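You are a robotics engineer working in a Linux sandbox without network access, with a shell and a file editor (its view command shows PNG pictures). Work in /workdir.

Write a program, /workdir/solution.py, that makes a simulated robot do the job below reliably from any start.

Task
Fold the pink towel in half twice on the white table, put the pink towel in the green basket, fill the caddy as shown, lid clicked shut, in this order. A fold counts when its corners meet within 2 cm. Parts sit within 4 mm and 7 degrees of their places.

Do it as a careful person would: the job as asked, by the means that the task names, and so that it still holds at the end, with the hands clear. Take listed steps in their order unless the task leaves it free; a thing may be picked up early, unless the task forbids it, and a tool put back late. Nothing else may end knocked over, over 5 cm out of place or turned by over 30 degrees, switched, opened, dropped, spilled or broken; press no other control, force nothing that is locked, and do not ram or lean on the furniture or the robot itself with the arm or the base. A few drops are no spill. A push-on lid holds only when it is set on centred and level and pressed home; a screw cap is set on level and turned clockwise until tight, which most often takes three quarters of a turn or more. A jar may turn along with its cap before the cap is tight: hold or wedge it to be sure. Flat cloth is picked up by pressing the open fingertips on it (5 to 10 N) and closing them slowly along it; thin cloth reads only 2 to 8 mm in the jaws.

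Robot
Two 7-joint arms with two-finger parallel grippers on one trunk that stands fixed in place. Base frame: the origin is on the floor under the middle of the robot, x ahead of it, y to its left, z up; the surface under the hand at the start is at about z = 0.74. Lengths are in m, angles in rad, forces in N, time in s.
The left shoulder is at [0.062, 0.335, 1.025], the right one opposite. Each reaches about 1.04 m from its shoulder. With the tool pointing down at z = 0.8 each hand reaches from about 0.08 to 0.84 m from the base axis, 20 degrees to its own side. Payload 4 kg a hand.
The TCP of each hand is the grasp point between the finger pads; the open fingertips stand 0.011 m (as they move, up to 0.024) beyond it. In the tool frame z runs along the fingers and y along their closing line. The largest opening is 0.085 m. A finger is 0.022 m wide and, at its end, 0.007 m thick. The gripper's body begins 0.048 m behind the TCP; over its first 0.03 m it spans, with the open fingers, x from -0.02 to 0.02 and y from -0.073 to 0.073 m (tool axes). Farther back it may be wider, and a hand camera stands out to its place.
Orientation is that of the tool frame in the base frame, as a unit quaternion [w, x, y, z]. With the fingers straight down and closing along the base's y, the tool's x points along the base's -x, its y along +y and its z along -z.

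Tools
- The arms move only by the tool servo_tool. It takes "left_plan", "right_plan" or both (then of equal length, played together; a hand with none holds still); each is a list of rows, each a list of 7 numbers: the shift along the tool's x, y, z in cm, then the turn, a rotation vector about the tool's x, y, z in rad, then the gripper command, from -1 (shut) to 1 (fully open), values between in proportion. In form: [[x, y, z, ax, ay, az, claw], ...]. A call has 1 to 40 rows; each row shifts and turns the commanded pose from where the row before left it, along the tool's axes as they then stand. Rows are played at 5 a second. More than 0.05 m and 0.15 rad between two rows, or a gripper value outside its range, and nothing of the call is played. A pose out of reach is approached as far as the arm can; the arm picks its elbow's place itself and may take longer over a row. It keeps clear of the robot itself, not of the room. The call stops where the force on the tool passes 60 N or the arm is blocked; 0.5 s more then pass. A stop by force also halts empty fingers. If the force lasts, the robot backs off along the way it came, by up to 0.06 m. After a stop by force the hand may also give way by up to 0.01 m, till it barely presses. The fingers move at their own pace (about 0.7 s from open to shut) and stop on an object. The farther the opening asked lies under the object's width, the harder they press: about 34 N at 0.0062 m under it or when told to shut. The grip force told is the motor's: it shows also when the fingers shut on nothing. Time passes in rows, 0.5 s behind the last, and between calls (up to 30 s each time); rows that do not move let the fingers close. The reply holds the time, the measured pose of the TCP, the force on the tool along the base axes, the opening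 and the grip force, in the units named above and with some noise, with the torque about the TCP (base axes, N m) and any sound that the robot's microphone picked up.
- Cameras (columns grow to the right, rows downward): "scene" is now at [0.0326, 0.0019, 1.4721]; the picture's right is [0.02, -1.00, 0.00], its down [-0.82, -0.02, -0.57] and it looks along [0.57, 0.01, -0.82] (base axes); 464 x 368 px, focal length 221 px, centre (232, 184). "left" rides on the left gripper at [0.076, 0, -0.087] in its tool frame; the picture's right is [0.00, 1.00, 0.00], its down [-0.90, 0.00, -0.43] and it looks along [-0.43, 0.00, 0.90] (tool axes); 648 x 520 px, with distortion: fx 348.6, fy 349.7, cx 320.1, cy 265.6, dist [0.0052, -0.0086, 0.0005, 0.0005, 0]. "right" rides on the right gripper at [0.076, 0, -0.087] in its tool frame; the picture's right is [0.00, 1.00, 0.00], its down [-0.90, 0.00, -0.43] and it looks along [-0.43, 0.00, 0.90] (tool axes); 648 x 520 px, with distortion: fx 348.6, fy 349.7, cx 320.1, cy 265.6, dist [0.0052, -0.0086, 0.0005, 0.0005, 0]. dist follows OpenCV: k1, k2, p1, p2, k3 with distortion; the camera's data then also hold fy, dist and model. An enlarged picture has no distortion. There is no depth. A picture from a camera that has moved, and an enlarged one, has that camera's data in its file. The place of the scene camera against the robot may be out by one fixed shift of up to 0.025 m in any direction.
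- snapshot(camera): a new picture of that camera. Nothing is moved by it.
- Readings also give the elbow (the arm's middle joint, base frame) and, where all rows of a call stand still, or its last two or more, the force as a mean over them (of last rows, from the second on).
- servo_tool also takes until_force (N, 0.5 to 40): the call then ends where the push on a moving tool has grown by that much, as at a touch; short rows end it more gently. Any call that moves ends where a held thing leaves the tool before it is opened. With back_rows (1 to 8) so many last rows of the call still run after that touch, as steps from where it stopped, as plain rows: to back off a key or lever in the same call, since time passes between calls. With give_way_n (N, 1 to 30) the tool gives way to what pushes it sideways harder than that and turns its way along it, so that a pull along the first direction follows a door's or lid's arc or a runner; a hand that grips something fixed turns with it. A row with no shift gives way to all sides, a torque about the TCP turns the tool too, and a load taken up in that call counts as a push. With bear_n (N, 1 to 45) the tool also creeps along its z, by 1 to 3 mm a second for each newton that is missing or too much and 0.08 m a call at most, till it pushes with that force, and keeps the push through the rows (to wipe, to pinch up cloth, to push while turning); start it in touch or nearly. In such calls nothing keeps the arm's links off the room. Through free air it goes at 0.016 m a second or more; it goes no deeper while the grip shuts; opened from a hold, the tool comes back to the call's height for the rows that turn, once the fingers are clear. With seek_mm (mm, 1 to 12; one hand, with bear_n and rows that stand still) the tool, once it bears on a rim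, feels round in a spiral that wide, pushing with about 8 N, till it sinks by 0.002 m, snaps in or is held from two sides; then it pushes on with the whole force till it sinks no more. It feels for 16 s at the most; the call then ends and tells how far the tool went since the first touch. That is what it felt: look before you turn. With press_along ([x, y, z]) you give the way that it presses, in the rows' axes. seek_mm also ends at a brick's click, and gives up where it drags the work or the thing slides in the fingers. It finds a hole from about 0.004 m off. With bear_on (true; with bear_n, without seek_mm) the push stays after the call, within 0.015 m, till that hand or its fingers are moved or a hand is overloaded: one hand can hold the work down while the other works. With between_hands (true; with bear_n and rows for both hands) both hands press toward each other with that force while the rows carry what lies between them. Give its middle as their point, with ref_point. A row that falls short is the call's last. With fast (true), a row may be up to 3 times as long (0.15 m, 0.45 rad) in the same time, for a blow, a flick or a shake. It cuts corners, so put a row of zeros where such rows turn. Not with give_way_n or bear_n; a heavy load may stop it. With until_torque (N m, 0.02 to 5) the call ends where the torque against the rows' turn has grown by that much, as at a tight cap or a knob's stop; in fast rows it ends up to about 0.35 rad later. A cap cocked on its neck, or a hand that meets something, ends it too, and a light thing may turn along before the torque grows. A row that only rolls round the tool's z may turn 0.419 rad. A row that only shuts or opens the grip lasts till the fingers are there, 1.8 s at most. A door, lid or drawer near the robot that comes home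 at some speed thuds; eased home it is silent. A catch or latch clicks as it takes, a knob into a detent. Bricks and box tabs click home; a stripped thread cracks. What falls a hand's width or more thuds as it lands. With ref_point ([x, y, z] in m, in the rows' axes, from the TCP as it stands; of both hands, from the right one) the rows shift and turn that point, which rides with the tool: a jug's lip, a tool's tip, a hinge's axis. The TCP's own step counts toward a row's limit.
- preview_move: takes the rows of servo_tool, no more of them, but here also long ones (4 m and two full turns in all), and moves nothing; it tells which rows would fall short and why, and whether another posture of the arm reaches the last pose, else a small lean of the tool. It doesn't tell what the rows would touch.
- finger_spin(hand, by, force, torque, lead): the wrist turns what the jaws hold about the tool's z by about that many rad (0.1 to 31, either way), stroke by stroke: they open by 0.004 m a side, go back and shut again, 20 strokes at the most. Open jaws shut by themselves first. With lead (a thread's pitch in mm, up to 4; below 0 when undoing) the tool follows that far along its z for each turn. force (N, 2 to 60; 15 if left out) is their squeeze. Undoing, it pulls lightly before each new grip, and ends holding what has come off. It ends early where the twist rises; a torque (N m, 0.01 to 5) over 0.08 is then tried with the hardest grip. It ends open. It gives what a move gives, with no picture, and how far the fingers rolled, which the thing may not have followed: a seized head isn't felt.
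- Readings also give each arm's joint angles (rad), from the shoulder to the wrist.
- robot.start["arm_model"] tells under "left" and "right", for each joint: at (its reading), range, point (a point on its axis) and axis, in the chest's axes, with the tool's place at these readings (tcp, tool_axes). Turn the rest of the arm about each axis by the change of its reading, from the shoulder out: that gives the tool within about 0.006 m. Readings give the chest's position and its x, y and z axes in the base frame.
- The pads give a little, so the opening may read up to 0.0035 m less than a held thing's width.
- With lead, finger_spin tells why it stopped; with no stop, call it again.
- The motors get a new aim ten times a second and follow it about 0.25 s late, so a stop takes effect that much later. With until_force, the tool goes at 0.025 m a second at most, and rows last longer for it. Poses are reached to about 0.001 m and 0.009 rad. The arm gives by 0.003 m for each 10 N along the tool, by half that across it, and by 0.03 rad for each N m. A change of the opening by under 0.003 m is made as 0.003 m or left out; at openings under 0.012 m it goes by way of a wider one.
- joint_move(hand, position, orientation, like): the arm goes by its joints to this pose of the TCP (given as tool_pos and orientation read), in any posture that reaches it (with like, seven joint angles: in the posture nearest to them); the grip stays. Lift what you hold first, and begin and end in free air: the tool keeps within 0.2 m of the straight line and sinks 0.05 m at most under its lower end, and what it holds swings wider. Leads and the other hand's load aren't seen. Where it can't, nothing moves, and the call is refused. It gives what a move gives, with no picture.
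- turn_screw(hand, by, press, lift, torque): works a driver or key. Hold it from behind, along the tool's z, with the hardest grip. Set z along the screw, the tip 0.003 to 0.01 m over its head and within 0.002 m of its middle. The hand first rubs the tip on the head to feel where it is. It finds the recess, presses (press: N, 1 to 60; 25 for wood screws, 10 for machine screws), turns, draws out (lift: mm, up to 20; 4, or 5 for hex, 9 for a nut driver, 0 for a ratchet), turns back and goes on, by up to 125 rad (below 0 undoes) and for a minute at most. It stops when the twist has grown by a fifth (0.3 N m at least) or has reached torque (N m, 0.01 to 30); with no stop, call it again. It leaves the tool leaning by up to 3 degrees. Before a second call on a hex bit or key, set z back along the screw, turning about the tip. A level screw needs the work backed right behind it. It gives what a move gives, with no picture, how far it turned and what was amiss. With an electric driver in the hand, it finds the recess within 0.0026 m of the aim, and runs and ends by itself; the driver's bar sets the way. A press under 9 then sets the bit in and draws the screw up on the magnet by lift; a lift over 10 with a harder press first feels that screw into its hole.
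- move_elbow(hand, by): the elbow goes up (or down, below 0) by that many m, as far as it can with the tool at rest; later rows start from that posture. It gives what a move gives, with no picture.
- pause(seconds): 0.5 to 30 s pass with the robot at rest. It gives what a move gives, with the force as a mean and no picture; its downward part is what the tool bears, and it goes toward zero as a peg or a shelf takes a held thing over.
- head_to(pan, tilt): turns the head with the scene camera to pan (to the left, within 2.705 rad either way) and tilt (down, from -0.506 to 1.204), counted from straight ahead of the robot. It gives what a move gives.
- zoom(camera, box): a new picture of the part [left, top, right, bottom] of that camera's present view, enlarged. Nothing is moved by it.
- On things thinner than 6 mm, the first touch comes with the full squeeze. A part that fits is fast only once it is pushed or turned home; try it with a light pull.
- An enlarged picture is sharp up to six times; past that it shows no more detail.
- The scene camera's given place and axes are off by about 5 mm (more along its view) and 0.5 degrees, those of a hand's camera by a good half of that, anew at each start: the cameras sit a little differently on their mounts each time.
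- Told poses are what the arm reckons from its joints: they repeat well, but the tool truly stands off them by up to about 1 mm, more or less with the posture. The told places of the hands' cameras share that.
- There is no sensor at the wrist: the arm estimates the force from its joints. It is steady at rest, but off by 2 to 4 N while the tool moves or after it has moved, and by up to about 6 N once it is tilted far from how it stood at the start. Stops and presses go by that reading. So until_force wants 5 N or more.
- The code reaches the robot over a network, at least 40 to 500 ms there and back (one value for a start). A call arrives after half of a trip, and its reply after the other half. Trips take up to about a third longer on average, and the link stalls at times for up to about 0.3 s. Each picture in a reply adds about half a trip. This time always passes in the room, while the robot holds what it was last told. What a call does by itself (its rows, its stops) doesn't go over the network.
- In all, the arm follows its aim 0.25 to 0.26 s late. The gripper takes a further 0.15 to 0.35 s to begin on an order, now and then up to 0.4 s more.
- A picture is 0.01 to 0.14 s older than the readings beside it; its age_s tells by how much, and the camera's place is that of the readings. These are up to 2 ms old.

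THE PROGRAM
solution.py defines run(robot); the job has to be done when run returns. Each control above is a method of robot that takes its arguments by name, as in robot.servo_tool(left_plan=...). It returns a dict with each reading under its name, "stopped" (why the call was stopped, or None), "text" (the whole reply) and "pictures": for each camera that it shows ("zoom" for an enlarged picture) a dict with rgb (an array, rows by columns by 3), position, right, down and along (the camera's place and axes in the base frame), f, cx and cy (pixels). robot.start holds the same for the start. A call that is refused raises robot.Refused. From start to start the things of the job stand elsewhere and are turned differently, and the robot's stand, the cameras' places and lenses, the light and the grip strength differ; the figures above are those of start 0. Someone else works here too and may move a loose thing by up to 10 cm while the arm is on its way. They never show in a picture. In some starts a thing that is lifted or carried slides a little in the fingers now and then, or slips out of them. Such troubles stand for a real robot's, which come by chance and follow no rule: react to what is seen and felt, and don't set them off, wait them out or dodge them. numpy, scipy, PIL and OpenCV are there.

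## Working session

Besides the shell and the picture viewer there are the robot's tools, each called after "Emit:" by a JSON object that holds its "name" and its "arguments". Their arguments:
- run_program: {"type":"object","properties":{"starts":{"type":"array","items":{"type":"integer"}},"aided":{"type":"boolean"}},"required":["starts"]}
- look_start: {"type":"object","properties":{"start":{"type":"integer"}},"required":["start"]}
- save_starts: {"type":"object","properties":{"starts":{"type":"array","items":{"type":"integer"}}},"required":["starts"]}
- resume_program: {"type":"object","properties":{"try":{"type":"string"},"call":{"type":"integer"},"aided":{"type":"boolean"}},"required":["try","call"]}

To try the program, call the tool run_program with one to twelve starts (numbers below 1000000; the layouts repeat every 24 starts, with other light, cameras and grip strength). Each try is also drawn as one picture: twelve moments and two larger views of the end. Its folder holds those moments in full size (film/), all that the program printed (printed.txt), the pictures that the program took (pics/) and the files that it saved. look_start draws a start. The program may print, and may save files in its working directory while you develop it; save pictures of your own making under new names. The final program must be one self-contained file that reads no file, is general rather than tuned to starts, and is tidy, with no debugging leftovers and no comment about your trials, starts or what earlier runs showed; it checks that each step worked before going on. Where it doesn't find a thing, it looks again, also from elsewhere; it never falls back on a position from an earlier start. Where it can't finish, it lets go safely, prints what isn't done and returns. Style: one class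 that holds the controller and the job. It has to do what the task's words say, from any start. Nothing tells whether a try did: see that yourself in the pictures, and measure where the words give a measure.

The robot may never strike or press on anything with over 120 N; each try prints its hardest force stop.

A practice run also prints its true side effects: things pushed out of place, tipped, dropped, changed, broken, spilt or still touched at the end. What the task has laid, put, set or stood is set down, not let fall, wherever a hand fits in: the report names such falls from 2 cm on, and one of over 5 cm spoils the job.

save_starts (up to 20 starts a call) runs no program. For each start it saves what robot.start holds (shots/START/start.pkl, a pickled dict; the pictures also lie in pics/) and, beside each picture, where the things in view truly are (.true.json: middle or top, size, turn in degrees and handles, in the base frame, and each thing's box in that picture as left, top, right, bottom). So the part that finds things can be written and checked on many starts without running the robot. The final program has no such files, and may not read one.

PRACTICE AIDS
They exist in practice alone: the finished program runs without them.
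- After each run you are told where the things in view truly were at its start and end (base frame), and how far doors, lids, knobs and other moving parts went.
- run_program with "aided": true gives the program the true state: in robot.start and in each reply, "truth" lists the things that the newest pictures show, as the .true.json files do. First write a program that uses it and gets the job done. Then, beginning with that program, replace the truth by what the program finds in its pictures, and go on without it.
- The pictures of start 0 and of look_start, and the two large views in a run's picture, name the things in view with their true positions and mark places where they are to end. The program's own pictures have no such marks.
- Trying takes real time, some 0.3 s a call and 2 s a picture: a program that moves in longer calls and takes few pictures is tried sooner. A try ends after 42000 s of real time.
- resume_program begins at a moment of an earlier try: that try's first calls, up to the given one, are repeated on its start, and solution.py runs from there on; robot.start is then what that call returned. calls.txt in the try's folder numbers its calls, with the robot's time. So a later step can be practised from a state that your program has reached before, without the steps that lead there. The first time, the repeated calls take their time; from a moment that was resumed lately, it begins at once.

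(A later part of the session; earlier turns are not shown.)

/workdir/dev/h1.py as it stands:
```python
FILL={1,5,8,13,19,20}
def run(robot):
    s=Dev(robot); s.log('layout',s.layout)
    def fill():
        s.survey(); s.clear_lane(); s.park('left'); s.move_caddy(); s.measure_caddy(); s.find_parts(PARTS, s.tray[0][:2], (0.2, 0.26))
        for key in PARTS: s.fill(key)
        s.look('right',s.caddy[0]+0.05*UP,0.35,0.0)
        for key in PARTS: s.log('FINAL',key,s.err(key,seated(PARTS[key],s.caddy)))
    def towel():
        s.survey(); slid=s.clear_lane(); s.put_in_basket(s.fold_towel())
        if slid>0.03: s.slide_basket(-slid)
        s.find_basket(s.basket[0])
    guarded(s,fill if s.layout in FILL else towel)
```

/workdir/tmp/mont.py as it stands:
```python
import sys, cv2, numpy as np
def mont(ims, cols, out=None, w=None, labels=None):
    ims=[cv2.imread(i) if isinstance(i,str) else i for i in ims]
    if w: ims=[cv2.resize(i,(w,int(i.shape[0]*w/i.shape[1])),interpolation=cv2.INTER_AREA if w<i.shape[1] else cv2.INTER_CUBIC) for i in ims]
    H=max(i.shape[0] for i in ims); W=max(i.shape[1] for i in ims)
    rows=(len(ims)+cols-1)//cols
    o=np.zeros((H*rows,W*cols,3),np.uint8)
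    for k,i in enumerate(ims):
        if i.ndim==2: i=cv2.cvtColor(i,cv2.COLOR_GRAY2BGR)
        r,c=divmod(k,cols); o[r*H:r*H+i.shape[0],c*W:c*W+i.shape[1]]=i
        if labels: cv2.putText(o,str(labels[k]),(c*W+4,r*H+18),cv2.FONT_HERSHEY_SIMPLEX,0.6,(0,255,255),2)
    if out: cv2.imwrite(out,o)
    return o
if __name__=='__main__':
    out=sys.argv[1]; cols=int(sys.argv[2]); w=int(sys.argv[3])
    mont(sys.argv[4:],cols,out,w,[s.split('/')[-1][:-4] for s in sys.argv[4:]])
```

```bash
cd /workdir && L(){ cat runs/024_start$1/log.txt | grep -v best_grip | sed 's/stopped in row/stop/; s/the force on the tool changed by as much as was asked.*/FORCE/' | cut -c1-${2:-230}; }; L 9 | sed -n 5,75p
```

```text
[8 22s r50]    TOWEL [0.555 -0.006 0.743] [0.455 0.068 0.746] [0.465 -0.153 0.743] [0.629 -0.038 0.806] open 0.37 top 0.806
[8 22s r50]   find_basket ([0.505 0.3338] [0.2195 0.2492] 0.06657) (0.505 0.333 0.76)
[10 24s r55]    TOWEL [0.555 -0.006 0.743] [0.455 0.068 0.746] [0.465 -0.153 0.743] [0.629 -0.038 0.806] open 0.37 top 0.806
[12 30s r66]    TOWEL [0.555 -0.006 0.743] [0.455 0.068 0.746] [0.465 -0.153 0.743] [0.629 -0.038 0.806] open 0.37 top 0.806
[12 30s r67]   find_parts missing () dish err[0.3 -3.3 -2] yaw1 tilt0.0/0; soap err[1.1 -3.7 0.7] yaw-1 tilt0.0/0; lid err[1.5 -2.4 -0] yaw1 tilt0.0/0; mug err[1 -1.8 0.6] yaw-50 tilt0.0/0; tube err[-8.6 9.5 0.1] yaw-2 tilt0.0/0; 
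[12 30s r67]   mark_lane 0.2022 -0.207 0.3952 [0.5452 0.0322]
[14 32s r72]   TOWEL [0.555 -0.006 0.743] [0.455 0.068 0.746] [0.465 -0.153 0.743] [0.629 -0.038 0.806] open 0.37 top 0.806
[14 32s r72]  clear_lane
[15 37s r80]  lift_towel
[17 39s r85]   TOWEL [0.555 -0.006 0.743] [0.455 0.068 0.746] [0.465 -0.153 0.743] [0.629 -0.038 0.806] open 0.37 top 0.806
[20 44s r96]     TOWEL [0.555 -0.006 0.743] [0.455 0.068 0.746] [0.465 -0.153 0.743] [0.629 -0.038 0.806] open 0.37 top 0.806
[20 44s r96]    seen_anew left [0.4623 -0.1633] -> <tip=[0.466 -0.1528] inward=[0.1391 0.9903] angle=1.455 flaw=0.0001462>
[23 58s r175]    gather (0.0068) ([0.4687 -0.1331 0.7427])
[23 58s r175]   take_corners {left:<tip=[0.466 -0.1528] inward=[0.1391 0.9903] angle=1.455 flaw=0.0001462>} gaps (0.0068) ([0.4687 -0.1331 0.7427])
[24 65s r228]   carry (0.0065) ([0.4794 0.2529 1.188])
[24 65s r228]  move_caddy
[24 65s r228]   pick caddy
[27 71s r259]     TOWEL [0.481 0.202 0.801] [0.424 0.26 0.902] [0.478 0.272 1.196] [0.51 0.263 0.98] open 0.12 top 1.203
[27 71s r259]     seen caddy err[3.2 -0.4 1] yaw0 tilt0.0/0
[31 78s r296]     TOWEL [0.481 0.2 0.801] [0.42 0.267 0.903] [0.478 0.273 1.196] [0.508 0.263 0.98] open 0.12 top 1.203
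[31 78s r297]     seen caddy err[2.2 -1.2 1.2] yaw0 tilt0.0/0
[34 82s r320]     TOWEL [0.48 0.2 0.801] [0.419 0.266 0.903] [0.478 0.272 1.196] [0.507 0.263 0.98] open 0.12 top 1.203
[34 82s r320]     still_there caddy True err[2.2 -1.2 1.2] yaw0 tilt0.0/0
[34 82s r320]    close_in caddy 0 -> 3.142 [0.6433 -0.0772 0.7518]
[40 97s r410]   > servo_tool stop 11 (right hand): FORCE
[44 110s r478]  spread_out 0.02
[45 116s r506]    carry (0.0065) ([0.5159 0.2812 0.9305])
[46 116s r508]    TOWEL [0.501 -0.021 0.747] [0.481 0.138 0.743] [0.514 0.302 0.938] [0.56 0.178 0.753] open 0.42 top 0.945
[46 116s r508]   trail_tip <tip=[0.5045 -0.0196] inward=[0.1514 0.9885] angle=1.589 flaw=0.0003097>
[49 121s r538]     TOWEL [0.501 -0.021 0.747] [0.481 0.138 0.743] [0.514 0.302 0.938] [0.56 0.178 0.753] open 0.42 top 0.945
[49 121s r538]    seen_anew right [0.5045 -0.0196] -> <tip=[0.5029 -0.0239] inward=[0.1696 0.9855] angle=1.568 flaw=0.000206>
[52 130s r592]    gather (0.0044) ([0.5067 -0.0031 0.742])
[52 130s r592]   take_corners {right:<tip=[0.5029 -0.0239] inward=[0.1696 0.9855] angle=1.568 flaw=0.000206>} gaps (0.0044) ([0.5067 -0.0031 0.742])
[53 136s r637]   carry (0.0065 0.0041) ([0.6533 0.2671 0.7888] [0.6554 -0.1196 0.7872])
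[54 136s r639]   TOWEL [0.655 -0.133 0.809] [0.502 0.024 0.745] [0.653 0.288 0.794] [0.493 0.13 0.743] open 0.48 top 0.809
[54 136s r639]   let_go left
[60 145s r695]     TOWEL [0.655 -0.133 0.809] [0.501 0.021 0.745] [0.68 0.283 0.758] [0.494 0.127 0.743] open 0.52 top 0.809
[60 145s r695]    seen_anew left [0.5045 0.0271] -> <tip=[0.4992 0.0201] inward=[0.9894 0.1451] angle=1.587 flaw=0.0001655>
[63 154s r747]    gather (0.0041) ([0.5203 0.0221 0.7416])
[63 154s r747]   take_corners {left:<tip=[0.4992 0.0201] inward=[0.9894 0.1451] angle=1.587 flaw=0.0001655>} gaps (0.0041) ([0.5203 0.0221 0.7416])
[63 154s r747]   hang_and_lay 0.215
[64 162s r807]    carry (0.0041 0.0041) ([0.6795 0.1384 0.8336] [0.6804 -0.0722 0.8363])
[65 163s r817]   carry (0.0041 0.0041) ([0.6955 0.1387 0.7906] [0.695 -0.0749 0.7897])
[65 163s r817]   let_go left right
[67 165s r831]  first_fold
[69 167s r835]    TOWEL [0.685 -0.063 0.759] [0.716 0.159 0.767] [0.446 0.076 0.766] [0.664 0.146 0.745] open 0.43 top 0.779
[69 167s r835]   !! near_corners RuntimeError("the towel's near edge does not lie flat")
[69 167s r835]  !! first_fold RuntimeError("the towel's near edge does not lie flat")
[69 167s r835]  let_go left right
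[71 170s r841]   > servo_tool right hand out of reach, approached as far as the arm can: row 3 (row 3: joint 4 at its end (1 is at the shoul
[74 180s r859]  TOWEL [0.685 -0.063 0.759] [0.716 0.159 0.767] [0.446 0.076 0.766] [0.664 0.146 0.745] open 0.43 top 0.779
[74 180s r859]  lift_anywhere A
[79 197s r957]    gather (0.0068) ([0.654 0.0585 0.7504])
[79 197s r957]   take_corners {left:<tip=[0.6525 0.0582] inward=[0 -1]>} gaps (0.0068) ([0.654 0.0585 0.7504])
[80 201s r985]   carry (0.006) ([0.4766 0.2508 1.187])
[81 206s r1014]   carry (0.006) ([0.514 0.2829 0.9299])
[82 206s r1016]   TOWEL [0.594 0.186 0.762] [0.545 0.32 0.798] [0.494 0.313 0.747] [0.498 0.15 0.743] open 0.23 top 0.943
[82 206s r1016]  trail_tip <tip=[0.6835 0.3453] inward=[-0.9384 -0.3456]>
[82 206s r1016]  let_go left
[84 209s r1031]  lift_towel [0.6835 0.3453]
[86 214s r1043]   TOWEL [0.607 0.182 0.759] [0.522 0.352 0.747] [0.413 0.312 0.747] [0.503 0.161 0.743] open 0.32 top 0.809
[86 214s r1043]   lift_anywhere A
[90 226s r1083]     > servo_tool stop 8 (left hand): FORCE
[91 231s r1136]     gather (0.0121) ([0.5322 0.2634 0.7537])
[91 231s r1136]    take_corners {left:<tip=[0.5311 0.2624] inward=[0 -1]>} gaps (0.0121) ([0.5322 0.2634 0.7537])
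[92 235s r1171]    carry (0.0116) ([0.4754 0.2509 1.188])
[92 235s r1171]  spread_out 0.05
[93 239s r1204]    carry (0.0112) ([0.5159 0.2821 0.9289])
[94 239s r1207]    TOWEL [0.541 0.207 0.847] [0.513 0.322 0.859] [0.47 0.277 0.748] [0.547 0.263 0.748] open 0.16 top 0.956
[94 239s r1207]   trail_tip <tip=[0.6974 0.3456] inward=[-0.9439 -0.3303]>
[96 246s r1253]    > servo_tool right hand out of reach, approached as far as the arm can: row 24 (row 24: the arm would meet the other arm; s
```

```bash
cd /workdir && ls runs/024_start9/my/*.png | head -30 | xargs -n1 basename | tr '\n' ' '; python3 tmp/mont.py tmp/m.png 4 400 runs/024_start9/my/0{46,54,60,69}_*.png $(ls runs/024_start0/my/*{spread_out,near_corners}*.png | head -2) $(ls runs/024_start18/my/*{spread_out,trail}*.png | head -2); grep -A3 -E "^\S+ \S+ \S+ +(spread_out|first_fold)" runs/024_start0/log.txt | head -0; grep -v best_grip runs/024_start0/log.txt | awk '/spread_out/{f=1} f' | cut -c1-200 | head -24;  grep -v best_grip runs/024_start18/log.txt | awk '/spread_out/{f=1} f' | cut -c1-200 | head -14
```

```text
004_turn_head.png 006_turn_head.png 008_find_basket.png 010_find_parts.png 012_find_parts.png 014_turn_head.png 017_lift_towel.png 020_seen_anew.png 027_locate.png 031_close_in.png 034_close_in.png 046_trail_tip.png 049_seen_anew.png 054_spread_out.png 060_seen_anew.png 069_near_corners.png 074_fold_towel.png 082_trail_tip.png 086_lift_towel.png 094_trail_tip.png 098_seen_anew.png 107_fold_towel.png 116_trail_tip.png 120_lift_towel.png 128_trail_tip.png 132_seen_anew.png 138_fold_towel.png 146_trail_tip.png 150_lift_towel.png 158_trail_tip.png [73 176s r674]  spread_out 0.035
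[74 181s r708]    carry (0.0043) ([0.4875 0.2451 0.9294])
[75 181s r710]    TOWEL [0.499 -0.063 0.743] [0.451 0.116 0.745] [0.498 0.281 0.938] [0.467 0.145 0.777] open 0.34 top 0.942
[75 181s r711]   trail_tip <tip=[0.5015 -0.0614] inward=[0.0588 0.9983] angle=1.521 flaw=0.0004267>
[78 187s r754]     TOWEL [0.499 -0.063 0.743] [0.451 0.116 0.745] [0.498 0.281 0.938] [0.467 0.145 0.777] open 0.34 top 0.942
[78 187s r754]    seen_anew right [0.5015 -0.0614] -> <tip=[0.4954 -0.062] inward=[0.0246 0.9997] angle=1.551 flaw=0.0002792>
[81 202s r855]    gather (0.0043) ([0.4959 -0.042 0.7412])
[81 202s r855]   take_corners {right:<tip=[0.4954 -0.062] inward=[0.0246 0.9997] angle=1.551 flaw=0.0002792>} gaps (0.0043) ([0.4959 -0.042 0.7412])
[82 207s r898]   carry (0.0043 0.0041) ([0.6271 0.2153 0.7889] [0.627 -0.1545 0.7881])
[83 207s r901]   TOWEL [0.627 -0.174 0.813] [0.471 -0.022 0.745] [0.638 0.252 0.792] [0.473 0.093 0.745] open 0.49 top 0.813
[83 207s r901]   let_go left
[89 217s r960]     TOWEL [0.627 -0.174 0.813] [0.471 -0.023 0.745] [0.661 0.246 0.749] [0.474 0.092 0.745] open 0.54 top 0.813
[89 217s r960]    seen_anew left [0.4733 -0.0175] -> <tip=[0.47 -0.0213] inward=[0.9868 0.1622] angle=1.582 flaw=0.0002194>
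[92 227s r1031]    gather (0.0041) ([0.4908 -0.0197 0.7418])
[92 227s r1031]   take_corners {left:<tip=[0.47 -0.0213] inward=[0.9868 0.1622] angle=1.582 flaw=0.0002194>} gaps (0.0041) ([0.4908 -0.0197 0.7418])
[92 227s r1031]   hang_and_lay 0.215
[93 234s r1104]    carry (0.0041 0.0041) ([0.6521 0.0993 0.8356] [0.6526 -0.1062 0.8377])
[94 236s r1117]   carry (0.0041 0.0041) ([0.667 0.0996 0.7897] [0.6679 -0.1093 0.7899])
[94 236s r1117]   let_go left right
[96 238s r1133]  first_fold
[98 240s r1137]    TOWEL [0.627 -0.045 0.771] [0.672 0.139 0.758] [0.415 0.07 0.752] [0.56 -0.099 0.745] open 0.48 top 0.785
[98 240s r1137]   !! near_corners RuntimeError("the towel's near edge does not lie flat")
[98 240s r1137]  !! first_fold RuntimeError("the towel's near edge does not lie flat")
[98 240s r1137]  let_go left right
[72 162s r685]  spread_out 0.02
[73 166s r710]    carry (0.0036) ([0.5346 0.5575 0.9293])
[74 166s r712]    TOWEL [0.513 0.289 0.743] [0.608 0.32 0.743] [0.538 0.583 0.894] [0.595 0.52 0.772] open 0.44 top 0.937
[74 166s r712]   trail_tip <tip=[0.4341 0.2983] inward=[0.6476 0.762] angle=1.77 flaw=0.0003857>
[77 173s r739]     TOWEL [0.513 0.289 0.743] [0.608 0.32 0.743] [0.536 0.582 0.893] [0.595 0.52 0.772] open 0.44 top 0.937
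[77 173s r739]    seen_anew right [0.4341 0.2983] -> <tip=[0.4347 0.2822] inward=[0.6011 0.7992] angle=1.434 flaw=0.0002174>
[80 182s r783]    gather (0.0044) ([0.4455 0.2996 0.7417])
[80 182s r783]   take_corners {right:<tip=[0.4347 0.2822] inward=[0.6011 0.7992] angle=1.434 flaw=0.0002174>} gaps (0.0044) ([0.4455 0.2996 0.7417])
[81 188s r827]   carry (0.0036 0.004) ([0.6733 0.5399 0.7897] [0.6725 0.1562 0.7883])
[82 188s r830]   TOWEL [0.712 0.173 0.775] [0.633 0.209 0.744] [0.684 0.537 0.744] [0.56 0.437 0.75] open 0.35 top 0.814
[82 188s r831]  !! spread_out RuntimeError('the towel did not open into a triangle')
[82 188s r831]  let_go left right
[88 202s r875]  TOWEL [0.724 0.152 0.747] [0.624 0.188 0.744] [0.66 0.476 0.743] [0.567 0.419 0.748] open 0.42 top 0.78
[88 202s r875]  lift_anywhere A
```

View /workdir/tmp/m.png

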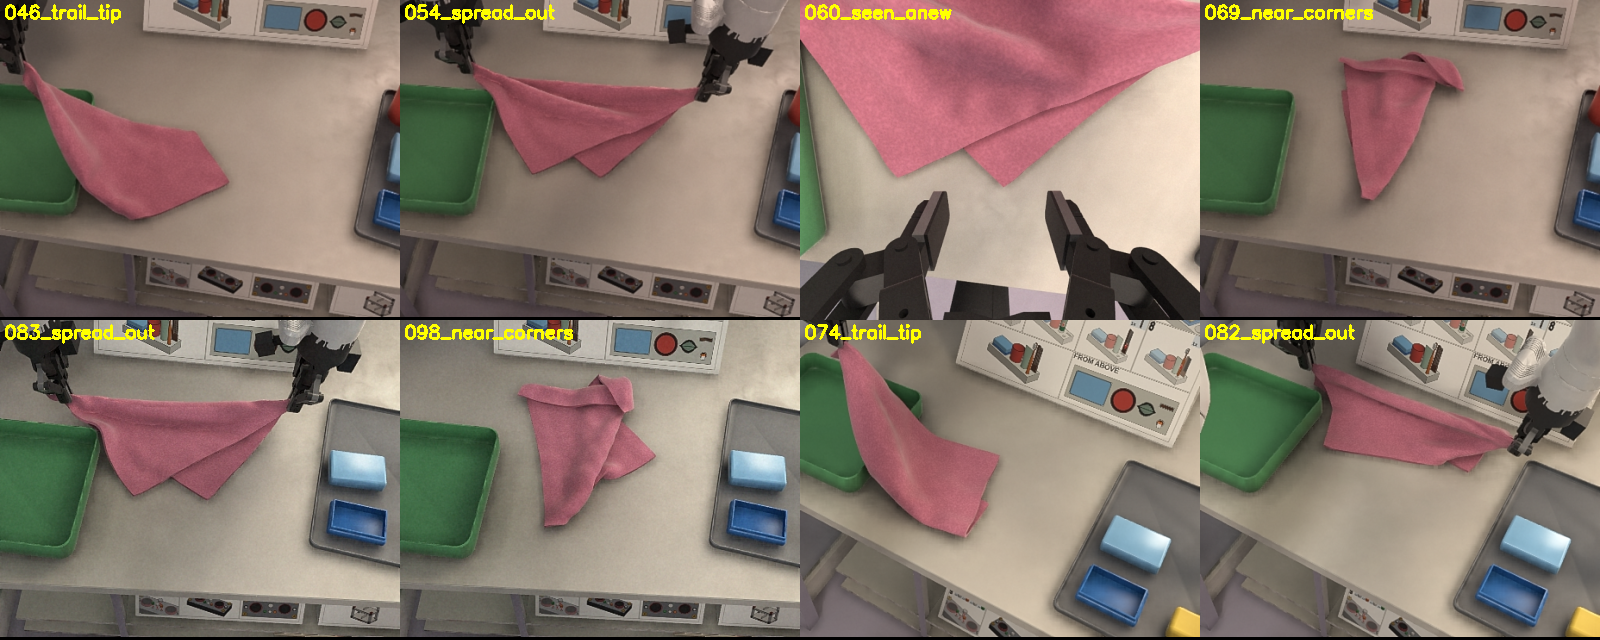

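```bash
cd /workdir && cat dev/e6.py | cut -c1-330; ls -d runs/009*; for d in runs/009*; do ls $d/my/*.png | xargs -n1 basename | tr '\n' ' '; echo; done
```

```text
def edge_grip(s,L,Rr,inward,style):
    e=unit(L-Rr); G={}
    for h,c in (('left',L),('right',Rr)):
        o=SIDE[h]*e; b=unit(inward-o)
        if style==0: p=c+0.012*b; yaw=heading(unit(o+inward))
        if style==1: p=c-0.010*o+0.005*inward; yaw=heading(o)
        if style==2: p=c-0.010*o+0.018*inward; yaw=heading(o)
        if style==3: p=c+0.012*b; yaw=heading(b)
        G[h]=(p,tool_axes(yaw))
    return G
def lay_fold(s,G,V,fold=True):
    xe,ym=s.xe,s.ym
    a0=heading(G['left'][0]-G['right'][0]); m=(G['left'][0]+G['right'][0])/2; half=np.linalg.norm(G['left'][0]-G['right'][0])/2
    rel={h:wrap(yaw_and_lean(G[h][1])[0]-a0) for h in HANDS}; a=math.pi/2; am=a0+wrap(a-a0)/2
    c=np.array([xe+0.14,ym])
    s.run2([s.pair(m,a0,half,0.84,rel),s.pair((m+c)/2,am,half,0.97,rel),s.pair(c,a,half,1.09,rel)])
    D=s.stretch(0.24); half=D/2-0.005; s.corners('hang',0.9,0.35)
    P=lambda x,z:s.pair([xe+x,ym],a,half,z,rel)
    s.run2([P(-0.01,1.10),P(0.01,1.08),P(0.30,0.86)],step=0.035); K=s.corners('laid'); s.pic('laidL','left'); s.show('laid')
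    free=sorted(K,key=lambda k:k[0])[:2]; free=sorted(free,key=lambda k:-k[1]); a=heading(free[0]-free[1]); fm=(free[0]+free[1])[:2]/2; f=way(a-math.pi/2)
    P=lambda x,z:s.pair(fm+x*f,a,half,z,rel)
    ins=[0.012,0.012,0.022,0.012][V%4]
    s.run2([P(0.16,0.875),P(0.08,0.84),P(ins+0.015,0.79),P(ins,0.775)],step=0.03); s.show('folded'); s.pic('foldL','left'); s.corners('held')
    s.release('left','right'); s.pic('relL','left'); s.park(); K=s.corners('fold1'); s.over('o1')
    s.log('ERR1',K[3]-K[0],K[2]-K[1]); return K
def fold2(s,K,V):
    K=K[:,:2]; order=np.argsort(K[:,1]); Rr=K[order[:2]].mean(0); L=K[order[2:]].mean(0); e=unit(L-Rr); f=-across(e)
    two=V<5; ins=[0.008,0.02][V%2]
    if two:
        G={'right':(Rr+0.012*f+ins*e,tool_axes(heading(-f),0.3*f)),'left':(Rr+0.135*f+ins*e,tool_axes(heading(f),-0.15*f))}
        s.follow({'left':[(at(G['left'][0]+0.04*f,0.95),G['left'][1],0.045)]}); s.follow({'right':[(at(G['right'][0]-0.05*f,0.95),G['right'][1],0.045)]})
    else:
        G={'right':(Rr+0.07*f+ins*e,tool_axes(heading(f)))}; s.follow({'right':[(at(G['right'][0],0.95),G['right'][1],0.045)]})
    s.pinch(G,0.045,0.002); s.corners('pin2')
    W=np.linalg.norm(L-Rr)-ins-0.016
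    def P(t,z): return [(at(p+t*e,z)-0.024*R[:,2],R,None) for h,(p,R) in G.items()]
    path=[P(0.03,0.79),P(0.08,0.83),P(W/2+0.01,0.845),P(W-0.055,0.82),P(W-0.012,0.775),P(W,0.758)]
    s.follow({h:[q[i] for q in path] for i,h in enumerate(G)},step=0.03); s.show('folded2',*G); s.corners('held2')
    s.release(*G,w=0.045); s.park(); K=s.corners('fold2'); s.over('o2'); s.log('ERR2',max(np.linalg.norm(p-q) for p in K for q in K))
    return K[:,:2].mean(0),e,f
def basket(s,c,e,f,V):
    h='left'; b=s.bk[:2]; spine=V%2; w=0.06
    if spine: p=c+0.07*f-0.105*e+0.012*e; sg=1
    else: p=c+0.055*f-0.012*e; sg=-1
    R=tool_axes(heading(f)); s.follow({h:[(at(p,0.95),R,w)]}); s.pinch({h:(p,R)},w,0.005); s.pic('pin3',h)
    d=sg*e; q=b-0.05*d
    s.follow({h:[(at(p+0.03*d,0.82),R,None),(at(p+0.05*d,0.93),R,None),(at(b+0.09*d,0.93),R,None)]},step=0.035); s.corners('carry',0.8,0.45)
    s.follow({h:[(at(b+0.085*d,0.885),R,None),(at(b-0.03*d,0.80),R,None),(at(q,0.78),R,None)]},step=0.025); s.show('inb',h)
    s.release(h,w=0.05); s.pic('rel3',h); s.park(); s.szoom('basket',s.bk,0.2); K=np.array(s.T('pink towel')['own_corners']); s.log('ERR3',K.tolist(),max(np.linalg.norm(p-q) for p in K for q in K))
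def run(robot):
    s=C(robot); N=int(os.getcwd().split('start')[-1]); s.setup(); xe,ym=s.xe,s.ym
    if N%24==19:
        V=N//24-3; s.log('variant',V)
        s.caddy(); s.park(); K=s.corners('start')
        G=edge_grip(s,K[3][:2],K[2][:2],across(unit((K[3]-K[2])[:2])),0 if V<8 else 3) 
        e=unit((K[3]-K[2])[:2]); G=edge_grip(s,K[3][:2],K[2][:2],across(e),V%4)
        s.follow({'left':[(at(G['left'][0],0.95),G['left'][1],0.04)]}); s.follow({'right':[(at(G['right'][0],0.95),G['right'][1],0.04)]})
        s.pinch(G,0.04); s.pic('pinL','left'); s.pic('pinR','right')
        K=lay_fold(s,G,V); c,e,f=fold2(s,K,V); basket(s,c,e,f,V//2)
        return
    K=s.corners('start'); mid=np.array(s.T('pink towel')['centre'])
    d=unit((mid-K[2])[:2]); p=K[2][:2]+0.018*d; yaw=s.near_yaw('left',p,heading(d)+math.pi/2); R=tool_axes(yaw)
    s.move('right',np.array([0.36,min(-0.3,ym-0.45),1.1]))
    s.follow({'left':[(at(p,1.0),R,0.04)]}); s.pinch({'left':(p,R)},0.04,(K[2][2]-0.744)); 
    hp=np.array([xe+0.1,min(ym+0.22,0.5),1.22])
    s.follow({'left':[(at(p+0.04*d,0.9),R,None),(at(mid,1.1),s.lean_to_reach('left',at(mid,1.1),yaw),None),(hp,s.lean_to_reach('left',hp,yaw,(0.2,0)),None)]}); s.show('hang','left')
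    s.caddy(); s.move('right',np.array([0.36,ym-0.35,1.1]))
    A=np.array([xe+0.15,ym-0.10]); B=np.array([xe+0.15,ym+0.24]); L=lambda p:(p,s.lean_to_reach('left',p,yaw),None)
    s.follow({'left':[L(at(A,1.19))]},rest=2); s.corners('hang2',0.9,0.35)
    s.follow({'left':[L(at(A+[0,0.02],1.16)),L(at(B,0.95))]}); K=s.corners('kite')
    q=np.array([xe+0.15,ym-0.08,1.0]); s.move('right',q,s.lean_to_reach('right',q,1.57,(0,0.2)),0.06); s.pic('tip','right')
    d=unit(B-K[0][:2]); p=K[0][:2]+0.02*d; R=tool_axes(heading(d))
    s.move('right',at(p,0.9),R); s.pinch({'right':(p,R)},0.06); s.pic('tip2','right')
    a=math.pi/2; rel={'left':yaw-a,'right':0.}; c=np.array([xe+0.12,ym+0.04])
    s.run2([s.pair(c,a,0.16,0.9,rel),s.pair(c,a,0.17,1.02,rel)]); D=s.stretch(0.42); s.corners('diag',0.9,0.35)
    P=lambda x,z:s.pair([xe+x,ym+0.04],a,D/2-0.008,z,rel)
    s.run2([P(0.0,0.99),P(0.02,0.96),P(0.26,0.80),P(0.275,0.785)],step=0.035); s.corners('diaglaid')
    s.release('left','right'); s.park(); K=s.corners('diagflat'); s.over('o0')
    L_,R_=(K[3],K[2]) if K[3][1]>K[2][1] else (K[2],K[3])
    cands=[(K[0],K[1]),(K[2],K[3])]; L_,R_=min(cands,key=lambda c:abs((c[0][1]+c[1][1])/2-ym+0.03))
    if L_[1]<R_[1]: L_,R_=R_,L_
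    e=unit((L_-R_)[:2]); inw=across(e)*np.sign(across(e)@(K.mean(0)-L_)[:2]); G=edge_grip(s,L_[:2],R_[:2],inw,0)
    s.follow({h:[(at(G[h][0],0.95),G[h][1],0.04)] for h in HANDS}); s.pinch(G,0.04); lay_fold(s,G,0)
runs/009_start1
runs/009_start115
runs/009_start139
runs/009_start163
runs/009_start18
runs/009_start187
runs/009_start20
runs/009_start211
runs/009_start235
runs/009_start259
runs/009_start9
runs/009_start91
003_all.png 004_start.png 012_cad.png 014_cad.png 023_hang2.png 025_kite.png 027_tip.png 032_tip2.png 035_diag.png 037_diaglaid.png 041_diagflat.png 043_o0.png 051_hang.png 053_laid.png 054_laidL.png 056_foldL.png 057_held.png 060_relL.png 062_fold1.png 064_o1.png 
003_all.png 005_cad.png 007_cad.png 015_start.png 021_pinL.png 022_pinR.png 026_hang.png 028_laid.png 029_laidL.png 031_foldL.png 032_held.png 035_relL.png 037_fold1.png 039_o1.png 046_pin2.png 048_held2.png 052_fold2.png 054_o2.png 060_pin3.png 062_carry.png 066_rel3.png 068_basket.png 
003_all.png 005_cad.png 007_cad.png 015_start.png 021_pinL.png 022_pinR.png 025_hang.png 028_laid.png 029_laidL.png 031_foldL.png 032_held.png 035_relL.png 037_fold1.png 039_o1.png 046_pin2.png 048_held2.png 052_fold2.png 054_o2.png 060_pin3.png 062_carry.png 066_rel3.png 068_basket.png 
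003_all.png 005_cad.png 007_cad.png 015_start.png 021_pinL.png 022_pinR.png 025_hang.png 027_laid.png 028_laidL.png 030_foldL.png 031_held.png 034_relL.png 036_fold1.png 038_o1.png 045_pin2.png 047_held2.png 051_fold2.png 053_o2.png 059_pin3.png 061_carry.png 065_rel3.png 067_basket.png 
003_all.png 
003_all.png 005_cad.png 007_cad.png 015_start.png 021_pinL.png 022_pinR.png 025_hang.png 027_laid.png 028_laidL.png 030_foldL.png 031_held.png 034_relL.png 036_fold1.png 038_o1.png 045_pin2.png 047_held2.png 051_fold2.png 053_o2.png 059_pin3.png 061_carry.png 065_rel3.png 067_basket.png 
003_all.png 004_start.png 012_cad.png 014_cad.png 023_hang2.png 025_kite.png 027_tip.png 032_tip2.png 035_diag.png 037_diaglaid.png 041_diagflat.png 043_o0.png 051_hang.png 053_laid.png 054_laidL.png 056_foldL.png 057_held.png 060_relL.png 062_fold1.png 064_o1.png 
003_all.png 005_cad.png 007_cad.png 015_start.png 021_pinL.png 022_pinR.png 025_hang.png 028_laid.png 029_laidL.png 031_foldL.png 032_held.png 035_relL.png 037_fold1.png 039_o1.png 045_pin2.png 047_held2.png 051_fold2.png 053_o2.png 059_pin3.png 061_carry.png 065_rel3.png 067_basket.png 
003_all.png 005_cad.png 007_cad.png 015_start.png 021_pinL.png 022_pinR.png 026_hang.png 028_laid.png 029_laidL.png 031_foldL.png 032_held.png 035_relL.png 037_fold1.png 039_o1.png 045_pin2.png 047_held2.png 051_fold2.png 053_o2.png 059_pin3.png 061_carry.png 065_rel3.png 067_basket.png 
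003_all.png 005_cad.png 007_cad.png 015_start.png 021_pinL.png 022_pinR.png 025_hang.png 027_laid.png 028_laidL.png 030_foldL.png 031_held.png 034_relL.png 036_fold1.png 038_o1.png 044_pin2.png 046_held2.png 050_fold2.png 052_o2.png 058_pin3.png 060_carry.png 064_rel3.png 066_basket.png 
003_all.png 004_start.png 012_cad.png 014_cad.png 023_hang2.png 025_kite.png 027_tip.png 032_tip2.png 035_diag.png 037_diaglaid.png 041_diagflat.png 043_o0.png 051_hang.png 053_laid.png 054_laidL.png 056_foldL.png 057_held.png 060_relL.png 062_fold1.png 064_o1.png 
003_all.png 005_cad.png 007_cad.png 015_start.png 021_pinL.png 022_pinR.png 025_hang.png 027_laid.png 028_laidL.png 030_foldL.png 031_held.png 034_relL.png 036_fold1.png 038_o1.png 045_pin2.png 047_held2.png 051_fold2.png 053_o2.png 059_pin3.png 061_carry.png 065_rel3.png 067_basket.png 
```

```bash
cd /workdir && python3 tmp/mont.py tmp/m.png 6 270 $(for n in 1 9 20; do ls runs/009_start$n/my/0{23,25,35,41,51,53}_*.png; done) ; for n in 1 9 20; do grep -E "hang2|kite|diagflat|\] hang|laid" runs/009_start$n/log.txt | grep -v " F " | cut -c1-190; done
```

```text
[23 63s r382] hang2 [[0.48, -0.015, 0.747], [0.517, -0.125, 0.858], [0.482, -0.09, 1.166], [0.516, -0.09, 0.915]] open 0.12 top 1.167
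[25 66s r411] kite [[0.496, -0.047, 0.744], [0.492, 0.013, 0.749], [0.477, 0.254, 0.926], [0.516, 0.102, 0.758]] open 0.33 top 0.929
[37 91s r701] diaglaid [[0.605, -0.163, 0.776], [0.433, 0.002, 0.745], [0.609, 0.252, 0.778], [0.447, 0.079, 0.745]] open 0.53 top 0.797
[41 98s r742] diagflat [[0.626, -0.147, 0.751], [0.434, 0.008, 0.745], [0.603, 0.23, 0.806], [0.446, 0.084, 0.748]] open 0.57 top 0.809
[51 124s r929] hang [[0.467, -0.104, 1.067], [0.47, 0.132, 1.07], [0.492, 0.168, 0.745], [0.521, -0.085, 0.743]] open 0.15 top 1.07
[53 128s r974] laid [[0.626, -0.099, 0.84], [0.629, 0.126, 0.843], [0.359, 0.17, 0.743], [0.34, -0.086, 0.743]] open 0.85 top 0.843
[23 65s r419] hang2 [[0.592, -0.057, 0.767], [0.495, -0.15, 0.855], [0.533, -0.095, 1.164], [0.599, -0.098, 0.956]] open 0.13 top 1.176
[25 69s r449] kite [[0.627, -0.039, 0.749], [0.468, 0.081, 0.745], [0.526, 0.249, 0.923], [0.536, 0.098, 0.769]] open 0.36 top 0.934
[37 92s r728] diaglaid [[0.656, -0.172, 0.755], [0.49, -0.009, 0.747], [0.651, 0.25, 0.759], [0.52, 0.089, 0.746]] open 0.49 top 0.774
[41 100s r759] diagflat [[0.652, -0.178, 0.743], [0.486, -0.01, 0.747], [0.688, 0.24, 0.755], [0.519, 0.089, 0.745]] open 0.57 top 0.769
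[51 126s r951] hang [[0.52, -0.105, 1.066], [0.522, 0.122, 1.074], [0.56, 0.129, 0.748], [0.545, -0.113, 0.748]] open 0.1 top 1.074
[53 130s r999] laid [[0.682, -0.103, 0.839], [0.68, 0.12, 0.845], [0.415, 0.143, 0.743], [0.411, -0.115, 0.743]] open 0.83 top 0.845
[23 60s r411] hang2 [[0.499, 0.025, 0.779], [0.488, -0.115, 0.879], [0.48, -0.066, 1.165], [0.515, -0.081, 0.943]] open 0.13 top 1.177
[25 64s r445] kite [[0.483, 0.021, 0.743], [0.366, 0.109, 0.743], [0.476, 0.275, 0.924], [0.383, 0.16, 0.764]] open 0.32 top 0.936
[37 91s r719] diaglaid [[0.605, -0.145, 0.763], [0.455, 0.045, 0.746], [0.611, 0.277, 0.776], [0.483, 0.122, 0.766]] open 0.41 top 0.804
[41 98s r756] diagflat [[0.661, -0.032, 0.759], [0.444, 0.083, 0.746], [0.631, 0.29, 0.764], [0.483, 0.151, 0.78]] open 0.45 top 0.802
[51 125s r965] hang [[0.47, -0.086, 1.073], [0.469, 0.154, 1.071], [0.522, 0.164, 0.75], [0.504, -0.077, 0.743]] open 0.15 top 1.073
[53 130s r1011] laid [[0.629, -0.08, 0.848], [0.627, 0.151, 0.843], [0.348, 0.177, 0.743], [0.341, -0.078, 0.751]] open 0.86 top 0.848
```

View /workdir/tmp/m.png

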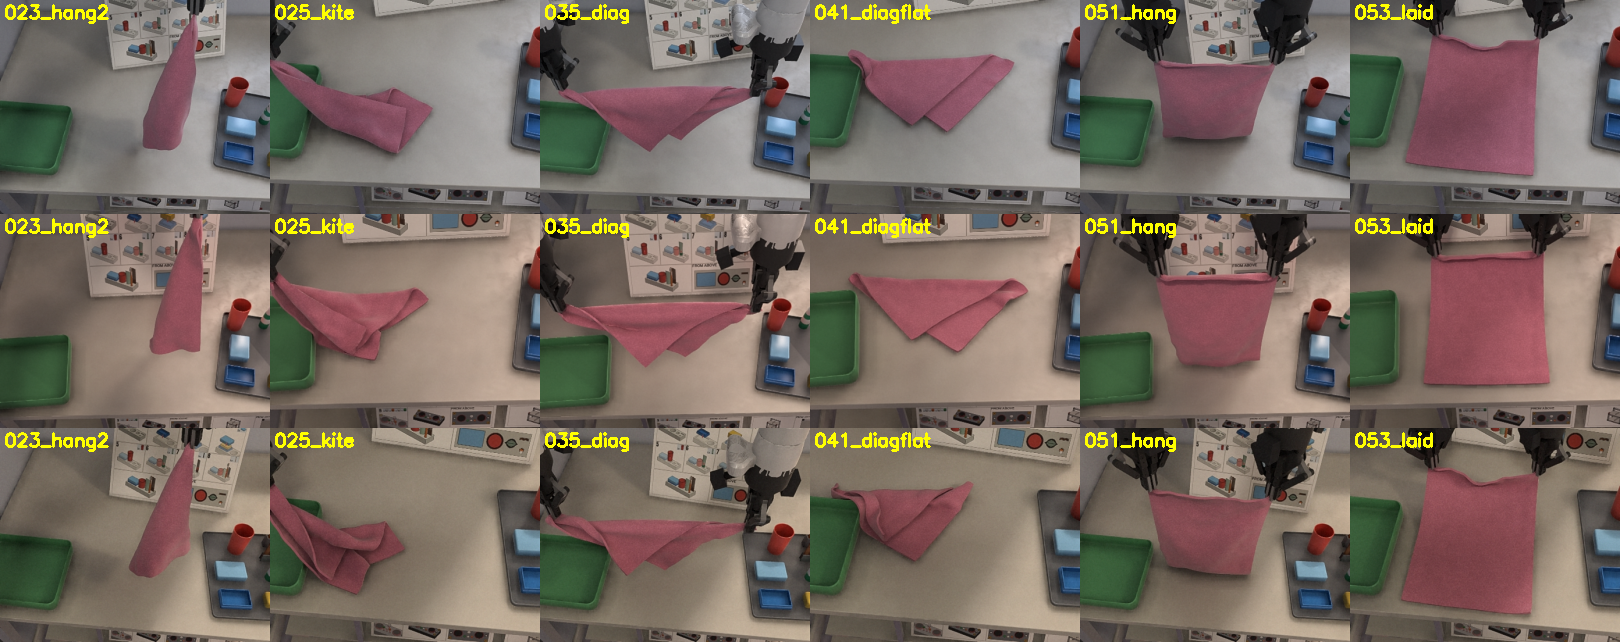

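```bash
cd /workdir && wc -l src/* dev/dbg.py dev/h1.py && cat dev/build.sh && cat src/a_head.py src/b1_view.py
```

```text
   74 src/a_head.py
   38 src/b1_view.py
  112 src/b2_things.py
  299 src/b3_see.py
   60 src/b4_cloth.py
  167 src/c_motion.py
   88 src/d_look.py
  270 src/e_towel.py
  303 src/f_parts.py
   31 src/g_whole.py
    2 src/z_run.py
   84 dev/dbg.py
   13 dev/h1.py
 1541 total
#!/bin/bash
cd /workdir; if [ $# -gt 0 ]; then (cat src/[a-y]*_*.py dev/dbg.py; echo "TAG='$(date +%s)'"; cat "$@") > solution.py; else cat src/*.py > solution.py; fi; python3 -m py_compile solution.py
"""Folds the pink towel twice, puts it into the green basket and fills the wash caddy."""
import itertools
import math
from types import SimpleNamespace

import cv2
import numpy as np
from scipy import ndimage, optimize
from scipy.spatial.transform import Rotation

HANDS = ("left", "right")
OTHER = {"left": "right", "right": "left"}
SIDE = {"left": 1.0, "right": -1.0}
UP = np.array([0.0, 0.0, 1.0])

# The robot.
FULL_OPENING = 0.085
WRIST_TO_TCP = 0.3095
UPPER_ARM = 0.4208
FOREARM = 0.3143
WRIST_SPAN = (0.25, 0.715)
WRIST_BEND = 1.98
WRIST_ROLL = 2.85
CAMERA_PLACE = np.array([0.076, 0.0, -0.087])
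TRAVEL_Z = 0.99


def unit(v):
    v = np.asarray(v, float)
    return v / max(np.linalg.norm(v), 1e-12)


def wrap(angle, period=2 * math.pi):
    return (angle + period / 2) % period - period / 2


def heading(v):
    return math.atan2(v[1], v[0])


def way(angle):
    return np.array([math.cos(angle), math.sin(angle)])


def across(v):
    return np.array([-v[1], v[0]])


def at(xy, z):
    return np.array([xy[0], xy[1], z], float)


def turn(vector):
    return Rotation.from_rotvec(vector).as_matrix()


def turn_vector(matrix):
    return Rotation.from_matrix(matrix).as_rotvec()


def tool_axes(yaw, lean=(0.0, 0.0)):
    """A downward tool whose camera stands out towards yaw; lean swings the fingers that way (rad)."""
    return turn([lean[1], -lean[0], 0]) @ turn([0, 0, yaw]) @ np.diag([1.0, -1.0, -1.0])


def yaw_and_lean(axes):
    lean = unit(axes[:2, 2]) * math.acos(np.clip(-axes[2, 2], -1, 1))
    return heading((turn([-lean[1], lean[0], 0]) @ axes)[:, 0]), lean


def claw(opening):
    return float(np.clip(2 * opening / FULL_OPENING - 1, -1, 1))


def camera_axes(picture):
    return np.array([picture["right"], picture["down"], picture["along"]], float)


def lens(picture):
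    matrix = np.array([[picture["f"], 0, picture["cx"]], [0, picture.get("fy", picture["f"]), picture["cy"]], [0, 0, 1]])
    return matrix, np.array(picture.get("dist", [0.0] * 5), float)


def project(picture, points):
    """Pixels of points of the base frame; what lies behind the camera falls far outside the picture."""
    local = (np.asarray(points, float) - picture["position"]) @ camera_axes(picture).T
    matrix, (k1, k2, p1, p2, k3) = lens(picture)
    x, y = (np.clip(local[..., i] / np.maximum(local[..., 2], 1e-4), -2, 2) for i in (0, 1))
    r2 = x * x + y * y
    radial = 1 + r2 * (k1 + r2 * (k2 + r2 * k3))
    x, y = (x * radial + 2 * p1 * x * y + p2 * (r2 + 2 * x * x), y * radial + p1 * (r2 + 2 * y * y) + 2 * p2 * x * y)
    pixels = np.stack([x * matrix[0, 0] + matrix[0, 2], y * matrix[1, 1] + matrix[1, 2]], -1)
    pixels[(local[..., 2] < 0.01) | (r2 > 3)] = -1e4
    return pixels


def rays(picture, pixels):
    flat = cv2.undistortPoints(np.asarray(pixels, float).reshape(-1, 1, 2), *lens(picture)).reshape(-1, 2)
    return np.column_stack([flat, np.ones(len(flat))]) @ camera_axes(picture)


def on_plane(picture, pixels, z):
    lines = rays(picture, pixels)
    return picture["position"] + lines * ((z - picture["position"][2]) / np.minimum(lines[:, 2], -1e-3))[:, None]


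def sample(image, pixels, outside=0):
    """The image's values at pixels (rows by columns by 2)."""
    pixels = np.asarray(pixels, np.float32)
    return cv2.remap(image, pixels[..., 0], pixels[..., 1], cv2.INTER_LINEAR, borderValue=(outside,) * 3)
```

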